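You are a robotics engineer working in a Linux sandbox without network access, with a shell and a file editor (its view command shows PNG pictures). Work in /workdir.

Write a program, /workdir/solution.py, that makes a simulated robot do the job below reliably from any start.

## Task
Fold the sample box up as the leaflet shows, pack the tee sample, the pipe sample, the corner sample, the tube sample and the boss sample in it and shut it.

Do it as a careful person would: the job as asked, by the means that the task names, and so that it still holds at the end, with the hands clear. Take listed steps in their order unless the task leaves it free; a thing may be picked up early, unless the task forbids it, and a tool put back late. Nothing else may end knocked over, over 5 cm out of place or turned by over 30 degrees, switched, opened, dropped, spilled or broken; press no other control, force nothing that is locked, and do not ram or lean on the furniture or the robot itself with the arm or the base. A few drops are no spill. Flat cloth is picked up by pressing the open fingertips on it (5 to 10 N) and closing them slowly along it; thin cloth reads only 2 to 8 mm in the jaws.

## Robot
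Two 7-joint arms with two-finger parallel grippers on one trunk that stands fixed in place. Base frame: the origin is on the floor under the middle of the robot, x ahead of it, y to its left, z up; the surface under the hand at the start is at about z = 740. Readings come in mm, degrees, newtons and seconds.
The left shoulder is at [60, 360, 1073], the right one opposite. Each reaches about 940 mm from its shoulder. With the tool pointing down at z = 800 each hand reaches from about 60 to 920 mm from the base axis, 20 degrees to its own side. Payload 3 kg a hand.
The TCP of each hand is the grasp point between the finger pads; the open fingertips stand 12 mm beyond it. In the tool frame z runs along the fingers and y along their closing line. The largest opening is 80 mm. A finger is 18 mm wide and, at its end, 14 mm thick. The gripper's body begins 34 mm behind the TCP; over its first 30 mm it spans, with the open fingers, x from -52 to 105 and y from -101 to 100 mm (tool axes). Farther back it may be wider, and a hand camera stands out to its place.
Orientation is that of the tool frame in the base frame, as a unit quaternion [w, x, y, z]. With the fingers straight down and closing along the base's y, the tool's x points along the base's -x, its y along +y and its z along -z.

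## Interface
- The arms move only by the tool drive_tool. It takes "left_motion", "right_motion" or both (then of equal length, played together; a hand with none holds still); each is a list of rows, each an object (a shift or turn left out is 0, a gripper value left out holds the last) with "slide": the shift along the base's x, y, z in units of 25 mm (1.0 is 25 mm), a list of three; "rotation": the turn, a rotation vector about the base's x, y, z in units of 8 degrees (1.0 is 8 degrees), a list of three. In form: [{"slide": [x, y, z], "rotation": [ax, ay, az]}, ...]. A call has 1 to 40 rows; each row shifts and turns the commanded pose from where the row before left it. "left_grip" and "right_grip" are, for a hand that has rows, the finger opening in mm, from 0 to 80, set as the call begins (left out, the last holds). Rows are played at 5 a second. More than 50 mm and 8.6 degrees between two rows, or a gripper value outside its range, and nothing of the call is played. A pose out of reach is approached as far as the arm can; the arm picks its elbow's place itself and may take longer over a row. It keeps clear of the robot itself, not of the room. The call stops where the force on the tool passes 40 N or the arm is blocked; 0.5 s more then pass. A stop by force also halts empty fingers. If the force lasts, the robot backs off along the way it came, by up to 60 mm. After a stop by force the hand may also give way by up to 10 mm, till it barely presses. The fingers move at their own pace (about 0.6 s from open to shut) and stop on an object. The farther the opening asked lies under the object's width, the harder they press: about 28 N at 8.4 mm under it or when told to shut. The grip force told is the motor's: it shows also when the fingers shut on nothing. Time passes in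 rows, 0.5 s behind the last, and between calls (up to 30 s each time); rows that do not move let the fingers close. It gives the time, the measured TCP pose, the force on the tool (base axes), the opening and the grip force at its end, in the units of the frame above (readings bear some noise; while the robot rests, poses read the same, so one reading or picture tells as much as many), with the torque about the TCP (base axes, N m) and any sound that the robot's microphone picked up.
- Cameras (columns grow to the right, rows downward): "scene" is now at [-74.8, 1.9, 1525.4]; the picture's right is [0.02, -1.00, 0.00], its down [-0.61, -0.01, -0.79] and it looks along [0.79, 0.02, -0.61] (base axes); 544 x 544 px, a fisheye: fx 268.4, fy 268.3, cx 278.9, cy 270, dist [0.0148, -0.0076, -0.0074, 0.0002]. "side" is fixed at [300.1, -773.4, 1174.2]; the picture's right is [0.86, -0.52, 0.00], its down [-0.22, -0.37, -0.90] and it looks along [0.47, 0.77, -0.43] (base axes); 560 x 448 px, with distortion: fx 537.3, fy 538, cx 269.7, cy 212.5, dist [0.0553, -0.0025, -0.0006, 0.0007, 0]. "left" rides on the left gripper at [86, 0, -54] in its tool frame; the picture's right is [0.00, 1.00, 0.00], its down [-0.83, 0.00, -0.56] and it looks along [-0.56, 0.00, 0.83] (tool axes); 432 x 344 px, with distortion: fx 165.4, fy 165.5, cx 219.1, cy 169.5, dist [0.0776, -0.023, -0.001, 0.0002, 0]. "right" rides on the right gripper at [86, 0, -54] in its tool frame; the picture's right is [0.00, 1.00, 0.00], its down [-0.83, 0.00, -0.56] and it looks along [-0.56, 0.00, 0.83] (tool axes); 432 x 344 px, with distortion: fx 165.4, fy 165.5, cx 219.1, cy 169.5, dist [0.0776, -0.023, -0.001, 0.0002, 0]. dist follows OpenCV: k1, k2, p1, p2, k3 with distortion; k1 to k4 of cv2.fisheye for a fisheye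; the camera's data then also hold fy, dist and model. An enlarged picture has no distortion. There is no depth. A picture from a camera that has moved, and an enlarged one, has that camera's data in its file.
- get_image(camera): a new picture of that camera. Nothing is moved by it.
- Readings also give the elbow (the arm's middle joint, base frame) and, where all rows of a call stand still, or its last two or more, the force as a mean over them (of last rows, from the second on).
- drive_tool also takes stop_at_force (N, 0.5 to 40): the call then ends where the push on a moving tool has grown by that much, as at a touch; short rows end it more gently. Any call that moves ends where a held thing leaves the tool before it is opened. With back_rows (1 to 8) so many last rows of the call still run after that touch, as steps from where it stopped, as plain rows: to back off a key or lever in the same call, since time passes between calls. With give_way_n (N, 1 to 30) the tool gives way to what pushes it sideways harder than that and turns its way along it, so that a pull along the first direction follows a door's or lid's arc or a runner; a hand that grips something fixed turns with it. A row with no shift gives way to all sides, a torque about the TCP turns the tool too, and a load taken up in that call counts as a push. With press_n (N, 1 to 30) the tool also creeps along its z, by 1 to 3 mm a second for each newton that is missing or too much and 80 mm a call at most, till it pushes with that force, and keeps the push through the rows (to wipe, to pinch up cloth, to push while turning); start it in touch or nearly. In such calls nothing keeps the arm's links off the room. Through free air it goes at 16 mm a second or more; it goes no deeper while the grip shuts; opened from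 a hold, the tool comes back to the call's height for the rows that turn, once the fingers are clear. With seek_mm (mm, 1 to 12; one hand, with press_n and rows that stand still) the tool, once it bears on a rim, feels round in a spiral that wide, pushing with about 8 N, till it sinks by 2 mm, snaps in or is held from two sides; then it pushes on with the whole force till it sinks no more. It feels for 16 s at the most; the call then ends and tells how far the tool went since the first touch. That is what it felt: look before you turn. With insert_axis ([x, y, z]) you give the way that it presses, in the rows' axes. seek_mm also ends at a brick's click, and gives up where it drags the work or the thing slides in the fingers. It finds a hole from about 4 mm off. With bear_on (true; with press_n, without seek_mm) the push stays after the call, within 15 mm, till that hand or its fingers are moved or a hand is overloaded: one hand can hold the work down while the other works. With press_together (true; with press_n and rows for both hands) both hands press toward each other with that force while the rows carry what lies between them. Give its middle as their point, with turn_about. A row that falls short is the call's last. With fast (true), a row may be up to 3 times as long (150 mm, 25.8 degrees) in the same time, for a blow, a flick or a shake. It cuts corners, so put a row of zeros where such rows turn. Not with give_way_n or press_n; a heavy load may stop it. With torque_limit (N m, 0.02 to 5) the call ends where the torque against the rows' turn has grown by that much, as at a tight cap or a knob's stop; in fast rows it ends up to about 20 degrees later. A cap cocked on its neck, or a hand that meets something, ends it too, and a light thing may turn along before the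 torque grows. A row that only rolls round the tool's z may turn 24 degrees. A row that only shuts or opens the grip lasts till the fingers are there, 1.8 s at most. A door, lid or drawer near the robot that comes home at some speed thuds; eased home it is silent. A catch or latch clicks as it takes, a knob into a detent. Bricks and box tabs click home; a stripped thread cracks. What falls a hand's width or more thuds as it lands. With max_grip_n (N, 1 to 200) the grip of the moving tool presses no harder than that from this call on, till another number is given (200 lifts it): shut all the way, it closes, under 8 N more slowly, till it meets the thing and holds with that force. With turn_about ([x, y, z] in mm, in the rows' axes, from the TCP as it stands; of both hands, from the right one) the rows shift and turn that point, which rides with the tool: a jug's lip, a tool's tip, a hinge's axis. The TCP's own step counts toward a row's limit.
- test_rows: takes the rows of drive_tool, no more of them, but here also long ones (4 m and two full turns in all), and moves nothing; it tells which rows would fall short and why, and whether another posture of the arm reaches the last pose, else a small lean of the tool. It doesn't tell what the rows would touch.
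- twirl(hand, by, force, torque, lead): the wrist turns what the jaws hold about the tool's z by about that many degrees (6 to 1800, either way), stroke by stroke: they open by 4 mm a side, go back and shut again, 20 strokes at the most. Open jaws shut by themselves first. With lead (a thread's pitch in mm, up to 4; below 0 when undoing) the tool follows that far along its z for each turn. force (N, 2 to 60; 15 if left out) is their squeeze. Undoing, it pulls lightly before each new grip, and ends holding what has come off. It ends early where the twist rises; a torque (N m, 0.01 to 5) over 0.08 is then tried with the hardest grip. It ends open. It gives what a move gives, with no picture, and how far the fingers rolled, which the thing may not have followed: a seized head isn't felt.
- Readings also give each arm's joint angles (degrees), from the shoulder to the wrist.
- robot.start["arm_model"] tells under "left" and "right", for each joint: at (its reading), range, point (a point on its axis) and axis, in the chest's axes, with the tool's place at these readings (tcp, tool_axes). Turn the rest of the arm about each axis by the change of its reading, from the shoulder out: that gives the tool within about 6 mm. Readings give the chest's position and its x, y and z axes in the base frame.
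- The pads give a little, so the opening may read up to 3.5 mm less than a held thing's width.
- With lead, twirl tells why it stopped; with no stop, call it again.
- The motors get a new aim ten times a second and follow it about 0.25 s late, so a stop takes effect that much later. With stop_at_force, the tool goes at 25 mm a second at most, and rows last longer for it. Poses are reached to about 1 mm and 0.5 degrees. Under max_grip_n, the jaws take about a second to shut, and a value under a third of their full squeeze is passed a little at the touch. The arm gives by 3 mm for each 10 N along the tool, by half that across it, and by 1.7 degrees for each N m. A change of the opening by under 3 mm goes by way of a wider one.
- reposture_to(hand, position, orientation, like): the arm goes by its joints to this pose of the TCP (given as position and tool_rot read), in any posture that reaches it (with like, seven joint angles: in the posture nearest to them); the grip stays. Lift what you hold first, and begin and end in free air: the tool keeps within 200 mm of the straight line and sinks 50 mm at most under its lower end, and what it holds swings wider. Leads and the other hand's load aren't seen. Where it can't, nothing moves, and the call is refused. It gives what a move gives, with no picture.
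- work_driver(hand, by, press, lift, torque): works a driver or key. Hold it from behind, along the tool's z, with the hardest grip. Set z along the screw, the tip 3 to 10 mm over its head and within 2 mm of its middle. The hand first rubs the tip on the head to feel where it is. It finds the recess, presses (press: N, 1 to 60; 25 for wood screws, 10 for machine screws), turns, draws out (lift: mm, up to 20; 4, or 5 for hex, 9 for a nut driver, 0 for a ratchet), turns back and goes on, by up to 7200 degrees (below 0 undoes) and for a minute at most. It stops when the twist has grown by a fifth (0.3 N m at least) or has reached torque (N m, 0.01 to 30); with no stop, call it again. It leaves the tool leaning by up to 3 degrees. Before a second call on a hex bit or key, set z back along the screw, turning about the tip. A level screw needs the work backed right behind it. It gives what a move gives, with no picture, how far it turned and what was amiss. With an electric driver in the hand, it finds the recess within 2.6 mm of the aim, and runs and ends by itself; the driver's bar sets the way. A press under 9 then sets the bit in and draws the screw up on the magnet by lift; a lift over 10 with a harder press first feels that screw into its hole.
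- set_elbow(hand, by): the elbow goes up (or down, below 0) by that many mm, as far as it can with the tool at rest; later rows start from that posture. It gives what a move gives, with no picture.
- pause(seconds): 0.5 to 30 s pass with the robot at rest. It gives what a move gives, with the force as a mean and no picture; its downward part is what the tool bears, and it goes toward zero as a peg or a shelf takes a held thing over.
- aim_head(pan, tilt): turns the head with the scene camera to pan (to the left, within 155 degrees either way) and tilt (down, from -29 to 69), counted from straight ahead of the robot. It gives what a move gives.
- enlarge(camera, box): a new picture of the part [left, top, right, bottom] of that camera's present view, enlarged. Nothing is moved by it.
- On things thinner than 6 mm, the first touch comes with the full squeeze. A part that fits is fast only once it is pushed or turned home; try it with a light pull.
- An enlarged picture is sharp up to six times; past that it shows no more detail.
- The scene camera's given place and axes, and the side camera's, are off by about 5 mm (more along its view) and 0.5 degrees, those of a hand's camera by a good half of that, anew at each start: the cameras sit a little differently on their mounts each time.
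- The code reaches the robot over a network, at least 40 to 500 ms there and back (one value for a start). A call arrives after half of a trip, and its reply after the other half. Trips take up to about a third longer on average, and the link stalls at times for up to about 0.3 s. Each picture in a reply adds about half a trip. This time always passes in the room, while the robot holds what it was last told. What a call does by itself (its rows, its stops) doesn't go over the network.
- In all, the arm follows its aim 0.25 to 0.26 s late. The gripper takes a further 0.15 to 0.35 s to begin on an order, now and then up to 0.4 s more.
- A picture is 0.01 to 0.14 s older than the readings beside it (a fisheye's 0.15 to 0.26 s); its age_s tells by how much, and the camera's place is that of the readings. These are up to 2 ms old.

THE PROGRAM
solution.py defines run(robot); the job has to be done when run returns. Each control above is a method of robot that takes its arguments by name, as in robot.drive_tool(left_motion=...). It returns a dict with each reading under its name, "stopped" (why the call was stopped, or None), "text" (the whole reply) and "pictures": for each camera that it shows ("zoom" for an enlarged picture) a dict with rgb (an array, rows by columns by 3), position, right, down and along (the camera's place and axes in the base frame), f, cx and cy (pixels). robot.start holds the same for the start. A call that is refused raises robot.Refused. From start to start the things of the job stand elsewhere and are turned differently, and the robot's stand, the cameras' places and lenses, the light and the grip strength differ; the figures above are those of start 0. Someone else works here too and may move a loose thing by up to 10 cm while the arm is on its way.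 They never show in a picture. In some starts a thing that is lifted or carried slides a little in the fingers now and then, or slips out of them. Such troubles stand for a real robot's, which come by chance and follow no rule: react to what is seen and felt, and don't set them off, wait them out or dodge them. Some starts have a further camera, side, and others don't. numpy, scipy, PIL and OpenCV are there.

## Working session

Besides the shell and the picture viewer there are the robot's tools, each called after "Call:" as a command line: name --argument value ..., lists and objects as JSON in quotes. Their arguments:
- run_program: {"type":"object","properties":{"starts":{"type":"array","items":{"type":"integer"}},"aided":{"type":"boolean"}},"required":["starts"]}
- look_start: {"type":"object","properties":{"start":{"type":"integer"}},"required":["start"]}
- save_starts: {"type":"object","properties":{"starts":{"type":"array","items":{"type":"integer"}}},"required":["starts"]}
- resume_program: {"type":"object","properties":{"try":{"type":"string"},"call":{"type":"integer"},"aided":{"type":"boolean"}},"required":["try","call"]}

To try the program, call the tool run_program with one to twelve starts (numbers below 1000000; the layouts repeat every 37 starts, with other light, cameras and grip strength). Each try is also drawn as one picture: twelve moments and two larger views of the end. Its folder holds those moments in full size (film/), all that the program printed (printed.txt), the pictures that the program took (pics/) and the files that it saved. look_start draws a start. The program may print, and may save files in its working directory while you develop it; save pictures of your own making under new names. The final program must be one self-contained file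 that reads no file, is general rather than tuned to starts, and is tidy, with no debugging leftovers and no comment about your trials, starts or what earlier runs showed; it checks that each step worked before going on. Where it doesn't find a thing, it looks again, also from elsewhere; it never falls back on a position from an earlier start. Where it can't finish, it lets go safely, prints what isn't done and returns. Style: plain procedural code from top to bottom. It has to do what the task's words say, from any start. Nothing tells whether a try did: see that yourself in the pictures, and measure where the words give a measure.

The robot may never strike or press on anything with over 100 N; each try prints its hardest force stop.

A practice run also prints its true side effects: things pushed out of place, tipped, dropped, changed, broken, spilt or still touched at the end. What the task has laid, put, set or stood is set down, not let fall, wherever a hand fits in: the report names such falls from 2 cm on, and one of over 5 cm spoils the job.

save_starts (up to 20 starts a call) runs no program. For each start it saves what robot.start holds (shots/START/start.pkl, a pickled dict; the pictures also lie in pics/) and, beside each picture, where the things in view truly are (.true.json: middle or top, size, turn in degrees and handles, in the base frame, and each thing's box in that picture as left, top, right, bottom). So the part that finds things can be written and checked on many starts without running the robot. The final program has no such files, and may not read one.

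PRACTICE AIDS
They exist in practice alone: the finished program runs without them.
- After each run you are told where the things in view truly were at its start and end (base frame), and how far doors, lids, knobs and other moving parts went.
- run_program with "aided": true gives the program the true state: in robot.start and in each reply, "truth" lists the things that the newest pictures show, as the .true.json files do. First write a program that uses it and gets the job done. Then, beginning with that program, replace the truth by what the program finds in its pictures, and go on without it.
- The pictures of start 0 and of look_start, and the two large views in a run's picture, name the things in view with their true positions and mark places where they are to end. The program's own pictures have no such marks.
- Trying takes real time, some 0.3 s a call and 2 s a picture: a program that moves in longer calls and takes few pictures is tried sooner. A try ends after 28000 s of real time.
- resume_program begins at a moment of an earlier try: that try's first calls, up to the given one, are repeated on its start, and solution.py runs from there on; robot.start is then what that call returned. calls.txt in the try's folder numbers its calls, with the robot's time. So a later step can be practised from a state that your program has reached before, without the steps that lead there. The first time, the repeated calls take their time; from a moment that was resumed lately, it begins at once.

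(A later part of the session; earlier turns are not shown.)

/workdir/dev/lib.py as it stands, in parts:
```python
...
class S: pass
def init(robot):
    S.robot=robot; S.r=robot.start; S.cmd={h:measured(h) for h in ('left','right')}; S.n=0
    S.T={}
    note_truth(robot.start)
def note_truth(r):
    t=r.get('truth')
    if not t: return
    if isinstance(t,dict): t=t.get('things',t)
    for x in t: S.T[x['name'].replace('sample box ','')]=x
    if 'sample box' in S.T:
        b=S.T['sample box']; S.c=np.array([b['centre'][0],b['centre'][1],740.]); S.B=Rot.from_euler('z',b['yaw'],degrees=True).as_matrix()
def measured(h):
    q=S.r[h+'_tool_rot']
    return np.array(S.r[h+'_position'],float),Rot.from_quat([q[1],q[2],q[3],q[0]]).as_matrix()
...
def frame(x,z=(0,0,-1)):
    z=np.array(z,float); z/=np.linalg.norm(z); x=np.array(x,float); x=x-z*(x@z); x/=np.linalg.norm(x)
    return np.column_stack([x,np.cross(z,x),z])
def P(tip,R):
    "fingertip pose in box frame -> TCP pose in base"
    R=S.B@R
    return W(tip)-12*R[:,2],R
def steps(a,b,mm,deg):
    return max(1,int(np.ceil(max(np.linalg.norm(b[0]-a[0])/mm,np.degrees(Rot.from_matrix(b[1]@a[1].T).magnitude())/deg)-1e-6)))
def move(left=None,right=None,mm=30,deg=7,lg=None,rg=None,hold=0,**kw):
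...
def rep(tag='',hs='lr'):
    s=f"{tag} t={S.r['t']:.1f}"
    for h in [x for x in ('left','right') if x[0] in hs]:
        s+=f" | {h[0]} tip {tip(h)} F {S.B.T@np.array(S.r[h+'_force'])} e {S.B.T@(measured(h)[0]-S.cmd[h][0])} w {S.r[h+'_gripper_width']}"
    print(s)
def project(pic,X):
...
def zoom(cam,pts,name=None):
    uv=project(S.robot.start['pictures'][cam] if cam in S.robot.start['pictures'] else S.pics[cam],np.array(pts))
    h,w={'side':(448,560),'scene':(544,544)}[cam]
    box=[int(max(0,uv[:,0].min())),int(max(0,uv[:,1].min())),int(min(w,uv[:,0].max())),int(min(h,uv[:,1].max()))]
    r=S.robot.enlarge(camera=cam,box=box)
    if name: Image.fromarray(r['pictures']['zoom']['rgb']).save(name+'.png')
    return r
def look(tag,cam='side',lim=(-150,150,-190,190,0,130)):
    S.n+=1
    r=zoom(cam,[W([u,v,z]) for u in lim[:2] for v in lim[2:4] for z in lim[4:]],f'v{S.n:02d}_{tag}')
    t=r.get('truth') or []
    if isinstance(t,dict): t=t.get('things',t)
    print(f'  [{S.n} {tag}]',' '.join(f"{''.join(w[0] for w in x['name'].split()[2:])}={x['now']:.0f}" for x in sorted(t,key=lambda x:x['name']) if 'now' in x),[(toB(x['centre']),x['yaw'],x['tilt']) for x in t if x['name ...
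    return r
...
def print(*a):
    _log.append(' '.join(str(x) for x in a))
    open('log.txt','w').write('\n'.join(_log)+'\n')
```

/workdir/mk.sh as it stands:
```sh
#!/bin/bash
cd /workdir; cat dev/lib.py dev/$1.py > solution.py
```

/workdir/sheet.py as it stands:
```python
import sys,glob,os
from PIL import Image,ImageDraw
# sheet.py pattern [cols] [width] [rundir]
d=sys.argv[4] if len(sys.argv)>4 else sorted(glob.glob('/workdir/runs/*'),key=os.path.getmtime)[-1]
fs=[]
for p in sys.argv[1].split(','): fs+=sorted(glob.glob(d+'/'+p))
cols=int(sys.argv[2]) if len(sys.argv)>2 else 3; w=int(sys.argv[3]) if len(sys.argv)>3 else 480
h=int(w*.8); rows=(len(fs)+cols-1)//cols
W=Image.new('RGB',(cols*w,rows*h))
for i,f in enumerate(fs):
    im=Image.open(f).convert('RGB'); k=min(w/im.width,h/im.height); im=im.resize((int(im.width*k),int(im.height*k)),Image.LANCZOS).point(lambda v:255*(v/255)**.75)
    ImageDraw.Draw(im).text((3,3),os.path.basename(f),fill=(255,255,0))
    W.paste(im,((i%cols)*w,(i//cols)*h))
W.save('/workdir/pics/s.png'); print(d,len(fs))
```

```bash
cd /workdir; d=$(ls -dt runs/* | head -1); cat $d/log.txt; python3 sheet.py 'v*_45.png,v*_a120.png,v*wait.png,v*e115.png,v*rel115.png,v*rel130.png' 3 400
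```

```text
down t=10.1 | l tip [ 53.9 -59.5   7.3] F [ 4.6 -2.7 26.9] e [-1.1  0.5 11.3] w 0.1 | r tip [-169.5   29.3   59.9] F [-0.8  0.6 -0.3] e [ 0.5 -0.7 -0.1] w 0.2
push t=15.5 | l tip [ 53.8 -59.4   7.2] F [ 4.7 -2.6 26.7] e [-1.1  0.6 11.2] w 0.1 | r tip [-155.5   29.7    0.4] F [-6.9  1.1 -0.1] e [-3.5 -0.3  0.4] w 0.2
lift t=19.2 | r tip [-140.    30.9   37.1] F [-5.1  2.2  0.8] e [-2.4  0.9  1.3] w 0.2
  [1 45] bw=-0 fw=0 iw=-0 lbe=0 lfe=0 ls=43 rfe=0 rs=0 wt=-0 [(array([1.1, 0.9, 1. ]), -177.0, 0)]
  [2 rel] bw=-0 fw=0 iw=-0 lbe=0 lfe=0 ls=18 rfe=0 rs=0 wt=-0 [(array([1.1, 0.9, 1. ]), -177.0, 0)]
a70 t=27.4 | r tip [-125.7   29.5   40.5] F [-5.3  2.   0.6] e [-2.6 -0.5  2.6] w 0.2
  [3 a70] bw=0 fw=0 iw=-0 lbe=0 lfe=0 ls=65 rfe=0 rs=0 wt=-0 [(array([1.1, 0.9, 1. ]), -177.0, 0)]
  [4 rel70] bw=0 fw=0 iw=-0 lbe=0 lfe=0 ls=32 rfe=0 rs=0 wt=-0 [(array([1.1, 0.9, 1. ]), -177.0, 0)]
a90 t=35.1 | r tip [-107.6   28.3   43. ] F [-2.7  0.4  2.1] e [-2.1 -1.7  2. ] w 0.2
  [5 a90] bw=0 fw=0 iw=-0 lbe=0 lfe=0 ls=87 rfe=0 rs=0 wt=-0 [(array([1.1, 0.9, 1. ]), -178.0, 0)]
  [6 rel90] bw=0 fw=0 iw=-0 lbe=0 lfe=0 ls=52 rfe=0 rs=0 wt=-0 [(array([1.1, 0.9, 1. ]), -178.0, 0)]
a105 t=42.6 | r tip [-97.   27.6  41.6] F [-3.6  0.5  3.8] e [-1.9 -2.4  2.4] w 0.2
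  [7 a105] bw=0 fw=0 iw=-0 lbe=0 lfe=0 ls=101 rfe=0 rs=0 wt=-0 [(array([1.1, 0.9, 1. ]), -178.0, 0)]
  [8 rel105] bw=0 fw=0 iw=-0 lbe=0 lfe=0 ls=68 rfe=0 rs=0 wt=-0 [(array([1.1, 0.9, 1. ]), -178.0, 0)]
a120 t=50.3 | r tip [-86.2  28.2  37.8] F [-2.6  0.2  3.1] e [-0.8 -1.8  3.7] w 0.2
  [9 a120] bw=0 fw=0 iw=-0 lbe=0 lfe=0 ls=118 rfe=0 rs=0 wt=-0 [(array([1.1, 0.9, 1. ]), -178.0, 0)]
  [10 rel120] bw=0 fw=0 iw=-0 lbe=0 lfe=0 ls=83 rfe=0 rs=0 wt=-0 [(array([1.1, 0.9, 1. ]), -178.0, 0)]
  [11 wait] bw=0 fw=0 iw=-0 lbe=0 lfe=0 ls=83 rfe=0 rs=0 wt=-0 [(array([1.1, 0.9, 1. ]), -178.0, 0)]
e60 t=82.8 | r tip [-69.  118.7  24.3] F [-12.3  16.9   3. ] e [-7.3  8.2  4.3] w 0.2
  [12 e60] bw=-9 fw=2 iw=-0 lbe=23 llw=0 ls=112 rfe=2 rs=0 wt=1 [(array([7.1, 1.6, 4. ]), 179.0, 2)]
  [13 rel60] bw=0 fw=1 iw=-0 lbe=21 llw=0 ls=89 rfe=1 rs=0 wt=1 [(array([7.1, 1.6, 1. ]), 179.0, 0)]
  stopped: stopped in row 14 (left hand): the force on the tool passed its limit at 41 N (the readings are from after the
e90 t=91.4 | r tip [-62.1 113.2  22.3] F [-0.5 -0.3 -0.2] e [0. 0. 0.] w 0.2
  [14 e90] bw=0 fw=0 iw=-0 lbe=17 llw=0 ls=71 rfe=1 rs=0 wt=1 [(array([ 43.3, -14.3,   1. ]), 175.0, 0)]
  [15 rel90] fw=0 iw=-0 lbe=14 lfe=-1 llw=0 ls=64 rfe=1 rs=0 wt=1 [(array([ 62.6, -29.3,   1. ]), 177.0, 0)]
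e115 t=101.3 | r tip [-49.2  73.1  20.3] F [ 0.2  0.1 -0.1] e [-1.2  0.8  0.3] w 0.2
  [16 e115] bw=0 fw=0 iw=-0 lbe=14 lfe=-1 llw=0 ls=64 rs=0 wt=1 [(array([ 72.2, -35.8,   1. ]), 178.0, 0)]
  [17 rel115] bw=0 fw=0 iw=-0 lbe=14 lfe=-1 llw=0 ls=64 rs=0 wt=1 [(array([ 73.2, -35.9,   1. ]), 177.0, 0)]
e130 t=110.1 | r tip [-51.5  61.5  19.8] F [-0.  -0.1 -0.5] e [-0.5  0.3 -0.2] w 0.2
  [18 e130] bw=-0 fw=0 iw=-0 lbe=14 lfe=-1 llw=0 ls=64 rs=0 wt=1 [(array([ 74.2, -36.9,   2. ]), 178.0, 0)]
  [19 rel130] bw=0 fw=0 iw=-0 lbe=14 lfe=-1 llw=0 ls=64 rs=0 wt=1 [(array([ 74.2, -36.9,   1. ]), 177.0, 0)]
/workdir/runs/010_start12 6
```

View /workdir/pics/s.png

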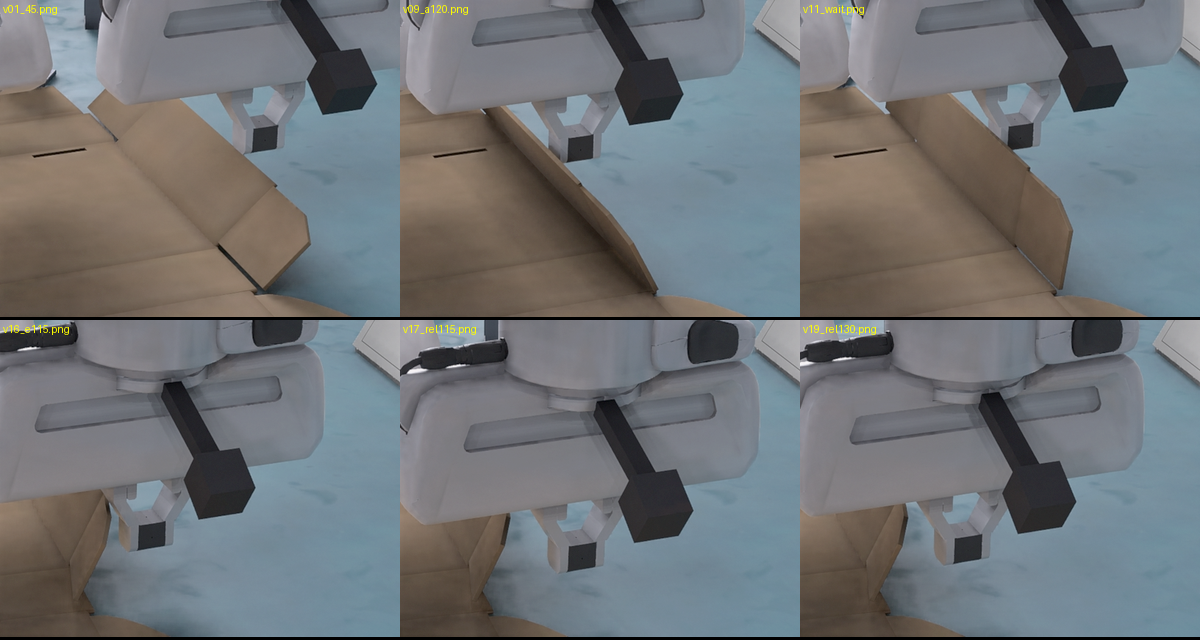

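```bash
cd /workdir; python3 - <<'E'
s=open('/workdir/dev/lib.py').read()
s=s.replace("    note_truth(robot.start)\n","""    S.pics=dict(robot.start.get('pictures') or {})
    note_truth(robot.start)
    if 'side' not in S.pics:
        r=robot.get_image(camera='side'); S.pics['side']=r['pictures']['side']; note_truth(r)
""").replace("S.robot.start['pictures'][cam] if cam in S.robot.start['pictures'] else S.pics[cam]","S.pics[cam]")
open('/workdir/dev/lib.py','w').write(s)
E
head -12 runs/010_start12/calls.txt
cat > dev/e3.py <<'E'
def run(robot):
    init(robot)
    RL=frame([0,-1,0],[0,.5,-.866])
    R=frame([0,1,0])
    move(left=P([55,-60,60],RL),right=P([-170,30,60],R),lg=0,rg=0)
    move(left=P([55,-60,12],RL),hold=1)
    move(left=P([55,-60,6],RL),mm=1)
    move(left=P([55,-60,-4],RL),mm=2,hold=2); rep('down')
    L=51.5; lim=(-170,-30,-140,140,0,70)
    def Q(u,z): return P([u-12.5,30,z],R)
    move(right=[Q(-150,30),Q(-147,3)],hold=1)
    move(right=[Q(-147,0),Q(-139.5,0)],mm=1,hold=2); rep('push')
    move(right=[Q(-139.5+L*(1-np.cos(t)),L*np.sin(t)) for t in np.radians(np.arange(4,53,4))],mm=5)
    move(right=[Q(-150,30),Q(-150,10),Q(-137,10)])
    def A(a):
        t=np.radians(a)
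        return Q(-91.5-1.5*np.sin(t)-(L if t<np.pi/2 else 40)*np.cos(t),1.5+min(L*np.sin(t)-12,40*np.sin(t))-(1.5*np.cos(t) if a>90 else 0))
    a0=25
    for a in (90,120,140,155,170,178):
        move(right=[A(x) for x in list(range(a0,a,5))+[a]],mm=8,hold=5); rep(f'a{a}','r'); look(f'a{a}',lim=lim)
        move(right=[A(x) for x in range(a,24,-10)]+[A(25)],mm=12); look(f'rel{a}',lim=lim)
    robot.pause(seconds=20); look('wait',lim=lim)
E
./mk.sh e3
```

```text
1 3.9 s drive_tool
2 5.5 s drive_tool
3 7.7 s drive_tool
4 10.1 s drive_tool
5 11.9 s drive_tool
6 15.5 s drive_tool
7 19.2 s drive_tool
8 19.7 s enlarge
9 21.5 s drive_tool
10 22.0 s enlarge
11 23.8 s drive_tool
12 27.4 s drive_tool
```

Call:
run_program --starts '[12]' --aided true

```text
start 12: the program ran to its end; ended at 118 s after 34 calls; force stops 0; side effects: sample box is still touched; picture: runs/011_start12/film.png
truly, at the start (base frame, mm): sample box middle [548.0, -118.0, 741.0], turned -177.0 degrees; tee sample middle [617.0, 182.0, 755.0], turned -72.0 degrees; sample box inside top [548.0, -119.0, 743.0], turned -177.0 degrees; pipe sample middle [503.0, 157.0, 755.0], turned 164.0 degrees; corner sample middle [608.0, 102.0, 755.0], turned 145.0 degrees; tube sample middle [712.0, 199.0, 755.0], turned 164.0 degrees; boss sample middle [488.0, 276.0, 754.0], turned -97.0 degrees; sample box front wall middle [542.0, -11.0, 741.0], turned to -0.0 degrees (shut 90.0, open 0.0); sample box back wall middle [554.0, -225.0, 741.0], turned to -0.0 degrees (shut 90.0, open 0.0); sample box right side middle [431.0, -125.0, 741.0], turned to 0.0 degrees (shut 90.0, open 0.0); sample box left side middle [665.0, -111.0, 741.0], turned to 0.0 degrees (shut 90.0, open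 0.0); sample box wall top middle [540.0, 18.0, 741.0], turned to -0.0 degrees (shut 90.0, open 0.0); sample box right front ear middle [425.0, -17.0, 741.0], turned to -0.0 degrees (shut 90.0, open 0.0); sample box left front ear middle [659.0, -4.0, 741.0], turned to -0.0 degrees (shut 90.0, open 0.0); sample box inner wall middle [538.0, 47.0, 741.0], turned to -0.0 degrees (shut 90.0, open 0.0); sample box right back ear middle [438.0, -231.0, 741.0], turned to 0.0 degrees (shut 90.0, open 0.0)
truly, at the end (base frame, mm): sample box middle [547.0, -120.0, 741.0], turned -178.0 degrees; tee sample middle [617.0, 182.0, 755.0], turned -72.0 degrees; sample box inside top [547.0, -121.0, 743.0], turned -178.0 degrees; pipe sample middle [503.0, 157.0, 755.0], turned 164.0 degrees; corner sample middle [608.0, 102.0, 755.0], turned 145.0 degrees; tube sample middle [712.0, 199.0, 755.0], turned 164.0 degrees; boss sample middle [488.0, 276.0, 754.0], turned -97.0 degrees; sample box left side middle [636.0, -116.0, 767.0], turned to 95.7 degrees (shut 90.0, open 0.0); sample box front wall middle [543.0, -12.0, 742.0], turned to 0.1 degrees (shut 90.0, open 0.0); sample box right front ear middle [426.0, -16.0, 742.0], turned to 0.1 degrees (shut 90.0, open 0.0); sample box left back ear middle [659.0, -214.0, 769.0], turned to -44.0 degrees (shut 90.0, open 0.0); sample box wall top middle [542.0, 16.0, 742.0], turned to -0.0 degrees (shut 90.0, open 0.0); sample box right side middle [430.0, -124.0, 742.0], turned to 0.1 degrees (shut 90.0, open 0.0); sample box inner wall middle [541.0, 45.0, 742.0], turned to -0.0 degrees (shut 90.0, open 0.0); sample box left front ear middle [653.0, -17.0, 769.0], turned to -44.0 degrees (shut 90.0, open 0.0); sample box back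 wall middle [551.0, -227.0, 742.0], turned to 0.1 degrees (shut 90.0, open 0.0)
truly, parts that move: sample box front wall turns from 90 (shut) to 0 (open) degrees: -0 at the start, -0 to 0.1 on the way, 0.1 at the end; sample box back wall turns from 90 (shut) to 0 (open) degrees: -0 at the start, -0 to 0.2 on the way, 0.1 at the end; sample box right side turns from 90 (shut) to 0 (open) degrees: 0 at the start, 0 to 0.1 on the way, 0.1 at the end; sample box left side turns from 90 (shut) to 0 (open) degrees: 0 at the start, 0 to 161.7 on the way, 95.7 at the end; sample box wall top turns from 90 (shut) to 0 (open) degrees: -0 at the start, -0 to -0 on the way, -0 at the end; sample box right front ear turns from 90 (shut) to 0 (open) degrees: -0 at the start, -0 to 0.1 on the way, 0.1 at the end; sample box left front ear turns from 90 (shut) to 0 (open) degrees: -0 at the start, -78.9 to -0 on the way, -44 at the end; sample box inner wall turns from 90 (shut) to 0 (open) degrees: -0 at the start, -0 to -0 on the way, -0 at the end
```

```bash
cd /workdir; d=$(ls -dt runs/* | head -1); cat $d/log.txt | sed 's/bw=.*ls=/ls=/; s/rfe=.*wt=-\?0//'; python3 sheet.py 'v*_a155.png,v*_a178.png,v*wait.png' 3 400
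```

```text
down t=10.0 | l tip [ 54.  -59.7   7.2] F [ 2.6 -2.6 26.6] e [-0.9  0.3 11.2] w 0.1 | r tip [-170.    29.6   59.5] F [0.2 0.2 0.2] e [ 0.  -0.5 -0.5] w 0.2
push t=15.5 | l tip [ 54.1 -59.5   7.2] F [ 3.3 -2.4 26.7] e [-0.9  0.5 11.2] w 0.1 | r tip [-155.2   29.8    0.4] F [-7.6  1.   0.4] e [-3.2 -0.2  0.4] w 0.2
a90 t=25.7 | r tip [-107.8   27.9   44.1] F [-3.3 -0.2  3. ] e [-2.3 -2.1  3.1] w 0.2
  [1 a90] ls=86  [(array([1.1, 0.9, 1. ]), -178.0, 0)]
  [2 rel90] ls=46  [(array([1.1, 0.9, 1. ]), -178.0, 0)]
a120 t=36.1 | r tip [-87.   27.9  37.8] F [-1.7 -1.1  4.7] e [-1.7 -2.1  2.9] w 0.2
  [3 a120] ls=116  [(array([1.1, 0.9, 1. ]), -178.0, 0)]
  [4 rel120] ls=64  [(array([1.1, 1.9, 1. ]), -178.0, 0)]
a140 t=48.0 | r tip [-75.2  27.9  28.5] F [-2.   0.6  6.4] e [-0.9 -2.1  4.7] w 0.2
  [5 a140] ls=137  [(array([1.1, 1.9, 1. ]), -178.0, 0)]
  [6 rel140] ls=77  [(array([1.1, 1.9, 1. ]), -178.0, 0)]
a155 t=61.0 | r tip [-72.2  27.8  22. ] F [-3.7 -0.  14.3] e [-3.8 -2.2  9.4] w 0.2
  [7 a155] ls=147  [(array([1.1, 1.9, 1. ]), -178.0, 0)]
  [8 rel155] ls=85  [(array([1.1, 1.9, 1. ]), -178.0, 0)]
a170 t=75.2 | r tip [-66.9  28.5  13.2] F [ 3.5  4.  24.1] e [-2.  -1.6 13.3] w 0.2
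  [9 a170] ls=161  [(array([1.1, 1.9, 1. ]), -178.0, 0)]
  [10 rel170] ls=93  [(array([1.1, 1.9, 1. ]), -178.0, 0)]
a178 t=89.8 | r tip [-67.   26.9  11.8] F [ 7.5  0.9 33.6] e [-3.  -3.1 19. ] w 0.2
  [11 a178] ls=162  [(array([1.1, 1.9, 1. ]), -178.0, 0)]
  [12 rel178] ls=96  [(array([1.1, 1.9, 1. ]), -178.0, 0)]
  [13 wait] ls=96  [(array([1.1, 1.9, 1. ]), -178.0, 0)]
/workdir/runs/011_start12 3
```

View /workdir/pics/s.png

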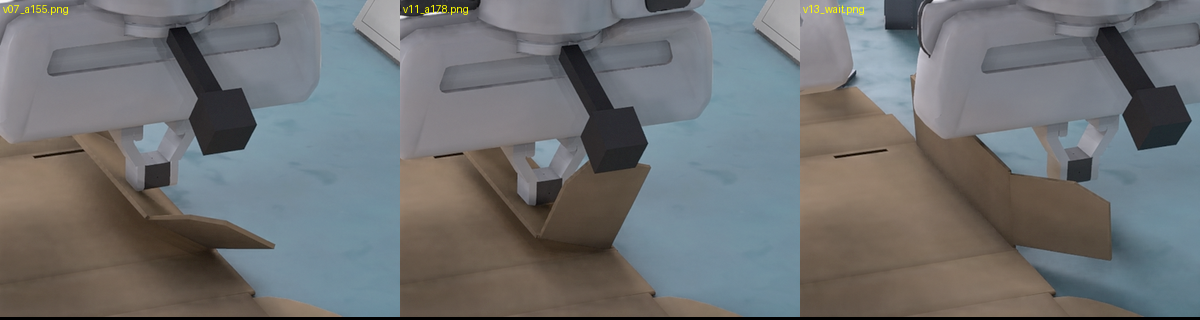

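```bash
cd /workdir
cat > t4.py <<'E'
import sys,json,glob; sys.path.insert(0,'dev')
import pickle,numpy as np,cv2
from lib import project
k=1/3.
xs=np.arange(250,1150,1/k); ys=np.arange(-750,550,1/k)
Y,X=np.meshgrid(ys,xs)
Pp=np.stack([X,Y,np.full_like(X,740)],-1).reshape(-1,3)
H=[(67,-192),(89,-189),(93,-139),(141,-139),(143,137),(130,263),(70,329)]
OUT=np.array(H+[(-a,b) for a,b in H[::-1]],np.float32)
L={}
for s in range(37):
    d=pickle.load(open(f'shots/{s}/start.pkl','rb')); p=d['pictures']['scene']
    uv=project(p,Pp).reshape(X.shape+(2,)).astype(np.float32)
    im=cv2.remap(p['rgb'],uv[...,0],uv[...,1],cv2.INTER_LINEAR).astype(float)
    teal=((im[...,1]-im[...,0])/(im.sum(-1)+1)>.06)&((im[...,2]-im[...,1])/(im.sum(-1)+1)<.09)
    fr=teal[:,(ys>-500)&(ys<300)].mean(1); edge=xs[np.argmax(fr>.5)]
    T={}
    for f in sorted(glob.glob(f'shots/{s}/pics/*.true.json')):
        for t in json.load(open(f))['things']: T[t['name']]=t
    sm=np.array([T[n+' sample']['centre'][:2] for n in ('tee','pipe','corner','tube','boss')])
    L[s]=dict(edge=edge+15,samples=sm,box=T['sample box']['centre'][:2],yaw=T['sample box']['yaw'])
    o=f'{s:2d} edge {edge+15:.0f} maxS {np.hypot(*(sm-[60,360]).T).max():.0f} |'
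    for yaw in (180,-165,-150,-135,0):
        if (yaw==0)!=(s in (6,27)): continue
        a=np.radians(yaw); R=np.array([[np.cos(a),-np.sin(a)],[np.sin(a),np.cos(a)]])
        x=edge+15+91.5*abs(np.cos(a))+81.5*abs(np.sin(a))+8-abs(np.sin(a))*30
        for y in np.arange(-450,100,5):
            q=(sm-[x,y])@R
            if min(-cv2.pointPolygonTest(OUT,(float(a),float(b)),True) for a,b in q)<65: break
        o+=f' ({x:.0f},{y:.0f}) {np.hypot(x-60,y-360):.0f} |'
    print(o)
pickle.dump(L,open('layouts.pkl','wb'))
E
python3 t4.py
```

```text
 0 edge 490 maxS 802 | (590,-150) 735 | (600,-150) 743 | (603,-165) 755 | (599,-150) 742 |
 1 edge 352 maxS 809 | (452,-220) 700 | (462,-220) 706 | (465,-215) 703 | (461,-175) 669 |
 2 edge 400 maxS 721 | (500,-50) 601 | (510,-65) 619 | (513,-55) 614 | (509,-50) 608 |
 3 edge 400 maxS 688 | (500,-255) 756 | (510,-245) 754 | (513,-250) 760 | (509,-260) 766 |
 4 edge 400 maxS 816 | (500,-110) 643 | (510,-105) 647 | (513,-105) 649 | (509,-65) 618 |
 5 edge 400 maxS 686 | (500,-205) 716 | (510,-195) 714 | (513,-205) 724 | (509,-210) 726 |
 6 edge 397 maxS 565 | (496,-300) 791 |
 7 edge 508 maxS 837 | (608,-215) 794 | (618,-220) 805 | (621,-215) 803 | (617,-185) 779 |
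 8 edge 460 maxS 849 | (560,-125) 696 | (570,-140) 714 | (573,-125) 706 | (569,-125) 703 |
 9 edge 397 maxS 724 | (496,-165) 683 | (507,-180) 701 | (510,-170) 695 | (506,-165) 689 |
10 edge 352 maxS 713 | (452,-155) 647 | (462,-165) 661 | (465,-165) 663 | (461,-160) 657 |
11 edge 499 maxS 776 | (598,-155) 745 | (609,-160) 756 | (612,-170) 765 | (608,-160) 756 |
12 edge 412 maxS 672 | (512,-150) 681 | (522,-145) 684 | (525,-145) 686 | (521,-100) 651 |
13 edge 493 maxS 869 | (592,-155) 741 | (603,-155) 748 | (606,-170) 761 | (602,-155) 748 |
14 edge 442 maxS 784 | (542,-50) 632 | (552,-50) 640 | (555,-65) 652 | (551,-50) 640 |
15 edge 454 maxS 809 | (554,-175) 728 | (564,-175) 735 | (567,-185) 744 | (563,-180) 738 |
16 edge 454 maxS 804 | (554,-120) 688 | (564,-130) 703 | (567,-135) 709 | (563,-130) 702 |
17 edge 502 maxS 872 | (602,-170) 758 | (612,-170) 765 | (615,-180) 774 | (611,-170) 765 |
18 edge 394 maxS 777 | (494,-80) 618 | (504,-85) 628 | (507,-85) 631 | (503,-80) 624 |
19 edge 454 maxS 786 | (554,-265) 796 | (564,-280) 814 | (567,-265) 805 | (563,-260) 798 |
20 edge 406 maxS 775 | (506,-235) 743 | (516,-230) 746 | (519,-240) 755 | (515,-240) 753 |
21 edge 400 maxS 791 | (500,-165) 685 | (510,-175) 699 | (513,-185) 709 | (509,-170) 695 |
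22 edge 442 maxS 821 | (542,-275) 797 | (552,-275) 803 | (555,-290) 817 | (551,-275) 803 |
23 edge 397 maxS 711 | (496,-205) 714 | (507,-215) 728 | (510,-215) 730 | (506,-210) 724 |
24 edge 442 maxS 804 | (542,-170) 716 | (552,-165) 719 | (555,-180) 733 | (551,-175) 726 |
25 edge 493 maxS 876 | (592,-255) 813 | (603,-265) 828 | (606,-270) 834 | (602,-260) 824 |
26 edge 343 maxS 696 | (442,-305) 767 | (453,-300) 768 | (456,-310) 778 | (452,-305) 772 |
27 edge 493 maxS 858 | (592,-255) 813 |
28 edge 364 maxS 653 | (464,-260) 740 | (474,-270) 754 | (477,-275) 760 | (473,-270) 753 |
29 edge 400 maxS 769 | (500,-125) 655 | (510,-130) 665 | (513,-140) 675 | (509,-125) 661 |
30 edge 352 maxS 666 | (452,-190) 675 | (462,-195) 685 | (465,-205) 695 | (461,-195) 685 |
31 edge 415 maxS 739 | (514,-125) 665 | (525,-120) 668 | (528,-135) 681 | (524,-120) 668 |
32 edge 403 maxS 738 | (502,20) 558 | (513,10) 572 | (516,5) 578 | (512,15) 569 |
33 edge 403 maxS 736 | (502,-115) 649 | (513,-120) 660 | (516,-135) 673 | (512,-120) 659 |
34 edge 397 maxS 786 | (496,-190) 702 | (507,-160) 686 | (510,-150) 680 | (506,-130) 663 |
35 edge 394 maxS 747 | (494,-230) 732 | (504,-230) 738 | (507,-240) 748 | (503,-225) 734 |
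36 edge 493 maxS 720 | (592,-135) 727 | (603,-150) 745 | (606,-130) 734 | (602,-125) 727 |
```

```bash
cd /workdir
cat > dev/steps.py <<'E'
def lean(d,pitch,cam_up=True):
    "hand whose top leans toward horizontal direction d (box frame); closing axis level, across d"
    d=np.array([d[0],d[1],0.]); d/=np.linalg.norm(d); t=np.radians(pitch)
    return frame(-d if cam_up else d,-d*np.sin(t)-np.array([0,0,np.cos(t)]))
def M(h,path,grip=None,**kw):
    return move(**{h:path,h[0]+'g':grip},**kw)
def hold_down(h,u,v,d,force=24,pitch=30,grip=70):
    R=lean(d,pitch); z=3.3+8.5*np.sin(np.radians(pitch))
    M(h,[P([u,v,70],R),P([u,v,z+4],R)],grip)
    M(h,[P([u,v,z-1],R)],mm=1)
    M(h,[P([u,v,z-force/2.4],R)],mm=2,hold=2); rep('hold',h[0])
def let_go(h,up=70):
    p,R=measured(h); M(h,(p+[0,0,up],S.cmd[h][1]))
def fold_side(h,s,v=0,z0=0,end=157):
    R=frame([0,1,0]); L=51.5
    def Q(u,z): return P([s*(u+12.5),v,z],R)
    M(h,[Q(150,80),Q(148,3)],0)
    M(h,[Q(147,z0),Q(139.5,z0)],mm=1,hold=1); rep('push',h[0])
    def A(a):
        t=np.radians(a)
        return Q(91.5+1.5*np.sin(t)+(L if a<90 else 40)*np.cos(t),1.5+min(L*np.sin(t)-12,40*np.sin(t))-(1.5*np.cos(t) if a>90 else 0))
    M(h,[Q(139.5-L*(1-np.cos(t)),z0+L*np.sin(t)) for t in np.radians(np.arange(4,53,4))],mm=5); rep('lift',h[0])
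    M(h,[Q(148,32),Q(148,10),Q(137,10)]+[A(x) for x in list(range(25,end,6))+[end]],mm=10,hold=2); rep('over',h[0])
    M(h,[A(x) for x in range(end,74,-10)]+[Q(110,80)],mm=15)
def fold_ear(h,s,e,gap=21):
    "s: side (sign of u), e: end (sign of v)"
    w=60
    def Q(a,z,r=44):
        t=np.radians(a); yaw=np.radians(max(0,50*(1-a/90)))
        R=lean([s*np.sin(yaw),e*np.cos(yaw)],25)
        d=np.array([-s*np.sin(t),e*np.cos(t),0]); n=np.array([s*np.cos(t),e*np.sin(t),0])
        out=np.array([s*np.cos(yaw),-e*np.sin(yaw),0]); back=np.array([s*np.sin(yaw),e*np.cos(yaw),0])
        reach=1.5+6.5*abs(n@out)+8.2*abs(n@back)
        return P(np.array([s*91.5,e*78.2,z])+r*d+reach*n+out*(w/2+6.5),R)
    M(h,[Q(-35,80),Q(-35,12)],w)
    M(h,[Q(a,12) for a in range(-30,91,6)],mm=10,hold=2); rep('ear90',h[0]); look('e90')
    M(h,[Q(100,20),Q(110,27),Q(120,27)],mm=10,hold=2); rep('ear120',h[0])
    R=lean([0,e],25)
    M(h,[P([s*(93-gap/2),e*(78.2-36),27],R)],gap,mm=4,hold=4); rep('pinch',h[0]); look('pinch')
    M(h,[Q(110,27),Q(95,27),Q(80,27),Q(70,80)],w,mm=10); look('free')
E
cat > mk.sh <<'E'
#!/bin/bash
cd /workdir; cat dev/lib.py dev/steps.py dev/$1.py > solution.py
E
cat > dev/e4.py <<'E'
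def run(robot):
    init(robot)
    move(right=P([0,50,200],frame([0,1,0])))
    hold_down('left',0,-170,[0,-1])
    fold_side('right',-1); look('far')
    fold_side('right',1); note_truth(look('near'))
    fold_ear('right',1,1)
    fold_ear('right',-1,1)
E
./mk.sh e4
```

```text
(no output)
```

Call:
run_program --starts '[10]' --aided true

```text
start 10: the program ran to its end; ended at 90 s after 32 calls; force stops 0; side effects: sample box inner is still touched; picture: runs/012_start10/film.png
truly, at the start (base frame, mm): sample box middle [580.0, -180.0, 741.0], turned -178.0 degrees; tee sample middle [473.0, 99.0, 755.0], turned 21.0 degrees; sample box inside top [580.0, -182.0, 743.0], turned -178.0 degrees; pipe sample middle [426.0, 270.0, 755.0], turned 73.0 degrees; corner sample middle [703.0, 52.0, 755.0], turned 73.0 degrees; tube sample middle [616.0, 116.0, 755.0], turned -82.0 degrees; boss sample middle [539.0, 154.0, 754.0], turned 12.0 degrees; sample box right side middle [463.0, -185.0, 741.0], turned to 0.0 degrees (shut 90.0, open 0.0); sample box right back ear middle [468.0, -292.0, 741.0], turned to 0.0 degrees (shut 90.0, open 0.0); sample box right front ear middle [458.0, -78.0, 741.0], turned to -0.0 degrees (shut 90.0, open 0.0); sample box back wall middle [584.0, -288.0, 741.0], turned to -0.0 degrees (shut 90.0, open 0.0); sample box front wall middle [575.0, -73.0, 741.0], turned to -0.0 degrees (shut 90.0, open 0.0); sample box wall top middle [574.0, -44.0, 741.0], turned to -0.0 degrees (shut 90.0, open 0.0); sample box inner wall middle [573.0, -16.0, 741.0], turned to -0.0 degrees (shut 90.0, open 0.0); sample box left side middle [697.0, -175.0, 741.0], turned to 0.0 degrees (shut 90.0, open 0.0); sample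 box right lid wing middle [482.0, -397.0, 741.0], turned to 0.0 degrees (shut 90.0, open 0.0)
truly, at the end (base frame, mm): sample box middle [571.0, -181.0, 742.0], turned 179.0 degrees; tee sample middle [473.0, 99.0, 755.0], turned 21.0 degrees; sample box inside top [571.0, -182.0, 743.0], turned 179.0 degrees; pipe sample middle [426.0, 270.0, 755.0], turned 73.0 degrees; corner sample middle [703.0, 52.0, 755.0], turned 73.0 degrees; tube sample middle [616.0, 116.0, 755.0], turned -82.0 degrees; boss sample middle [539.0, 154.0, 754.0], turned 12.0 degrees; sample box inner wall middle [573.0, -16.0, 741.0], turned to 0.1 degrees (shut 90.0, open 0.0); sample box wall top middle [573.0, -44.0, 741.0], turned to -0.1 degrees (shut 90.0, open 0.0); sample box front wall middle [572.0, -73.0, 741.0], turned to -0.0 degrees (shut 90.0, open 0.0); sample box left front ear middle [689.0, -74.0, 744.0], turned to 1.1 degrees (shut 90.0, open 0.0); sample box right front ear middle [455.0, -72.0, 742.0], turned to 1.1 degrees (shut 90.0, open 0.0); sample box right back ear middle [453.0, -286.0, 742.0], turned to 0.1 degrees (shut 90.0, open 0.0); sample box right lid wing middle [462.0, -392.0, 741.0], turned to 0.0 degrees (shut 90.0, open 0.0); sample box right side middle [454.0, -179.0, 741.0], turned to 0.0 degrees (shut 90.0, open 0.0); sample box back wall middle [570.0, -288.0, 742.0], turned to 0.0 degrees (shut 90.0, open 0.0)
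truly, parts that move: sample box right side turns from 90 (shut) to 0 (open) degrees: 0 at the start, -0.1 to 0 on the way, 0 at the end; sample box right back ear turns from 90 (shut) to 0 (open) degrees: 0 at the start, 0 to 0.1 on the way, 0.1 at the end; sample box right front ear turns from 90 (shut) to 0 (open) degrees: -0 at the start, -0 to 1.2 on the way, 1.1 at the end; sample box back wall turns from 90 (shut) to 0 (open) degrees: -0 at the start, -1.6 to -0 on the way, 0 at the end; sample box front wall turns from 90 (shut) to 0 (open) degrees: -0 at the start, -0.3 to 0.7 on the way, -0 at the end; sample box wall top turns from 90 (shut) to 0 (open) degrees: -0 at the start, -0.2 to 5.1 on the way, -0.1 at the end; sample box inner wall turns from 90 (shut) to 0 (open) degrees: -0 at the start, -0 to 5.4 on the way, 0.1 at the end; sample box left side turns from 90 (shut) to 0 (open) degrees: 0 at the start, 0 to 18.1 on the way, 3.3 at the end
```

```bash
cd /workdir; d=$(ls -dt runs/* | head -1); cat $d/log.txt; python3 sheet.py 'v*.png' 4 400
```

```text
hold t=11.5 | l tip [  -0.6 -170.8    7.1] F [ 7.9 -4.2 21.9] e [-0.6 -0.8  9.6] w 70.1
push t=17.8 | r tip [-154.5    1.2    0.6] F [-4.1 -0.4  0.8] e [-2.4  1.3  0.6] w 0.0
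lift t=21.2 | r tip [-138.     4.6   43.3] F [-11.7   6.4   0.3] e [-5.6  4.6  2.7] w 0.0
over t=28.6 | r tip [-68.3   0.2  11.1] F [ 0.3  1.  -0.5] e [-0.5  0.2  0.1] w 0.0
  [1 far] bw=0 fw=-0 iw=0 lbe=-0 lfe=1 ls=3 rfe=1 wt=0 [(array([13.1,  1.5,  2. ]), 179.0, 0)]
push t=39.0 | r tip [155.8   0.8   2.5] F [11.2  2.8 12.3] e [3.8 0.8 2.5] w 0.0
lift t=42.4 | r tip [131.5   1.3  41.1] F [-0.5 -0.7 -0.1] e [-0.7  1.3  0.5] w 0.0
over t=49.7 | r tip [66.7  0.1 11.5] F [-0.3  0.   0.2] e [-1.   0.1  0.5] w 0.0
  [2 near] bw=0 fw=-0 iw=0 lfe=1 ls=3 rbe=0 rfe=1 rs=0 wt=-0 [(array([9. , 0.7, 2. ]), 179.0, 0)]
ear90 t=63.4 | r tip [83.  88.1 12.2] F [ 0.8 -1.  -0.5] e [-1.   0.2  0.2] w 59.6
  [3 e90] bw=0 fw=-0 iw=0 lfe=1 rbe=0 rfe=1 rlw=0 rs=0 wt=-0 [(array([0., 0., 2.]), 179.0, 0)]
ear120 t=66.1 | r tip [83.1 66.  26.5] F [-0.   0.6  0.2] e [-0.9 -0.5 -0.5] w 59.6
pinch t=69.1 | r tip [81.6 42.9 25.7] F [ 0.6 -0.2 -0.7] e [-0.9  0.8 -1.3] w 20.8
  [4 pinch] bw=0 fw=-0 iw=0 lfe=1 rbe=0 rfe=1 rlw=0 rs=0 wt=-0 [(array([0., 0., 2.]), 179.0, 0)]
  [5 free] bw=0 fw=-0 iw=0 lfe=1 rbe=0 rfe=1 rlw=0 rs=0 wt=-0 [(array([0., 0., 2.]), 179.0, 0)]
  text: right hand out of reach, approached as far as the arm can: row 2 (row 2: joint 5, 6 at its end (1 is at the shoulder); short by 18.0 mm and 6.0 degrees)
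ear90 t=80.2 | r tip [122.7 114.2  78. ] F [ 0.5 -0.7  0.3] e [211.6  22.7  66. ] w 59.8
  [6 e90] bw=0 fw=-0 iw=0 lfe=1 rbe=0 rfe=1 rlw=0 rs=0 wt=-0 [(array([0., 0., 2.]), 179.0, 0)]
ear120 t=82.9 | r tip [125.1  92.4  93.1] F [ 0.5  0.4 -0.2] e [214.   22.2  66.1] w 59.8
pinch t=85.8 | r tip [124.6  67.8  92.8] F [0.2 0.3 1.2] e [212.   21.9  65.8] w 20.6
  [7 pinch] bw=0 fw=-0 iw=0 lfe=1 rbe=0 rfe=1 rlw=0 rs=0 wt=-0 [(array([0., 0., 2.]), 179.0, 0)]
  [8 free] bw=0 fw=-0 iw=0 lfe=1 rbe=0 rfe=1 rlw=0 rs=0 wt=-0 [(array([0., 0., 2.]), 179.0, 0)]
/workdir/runs/012_start10 8
```

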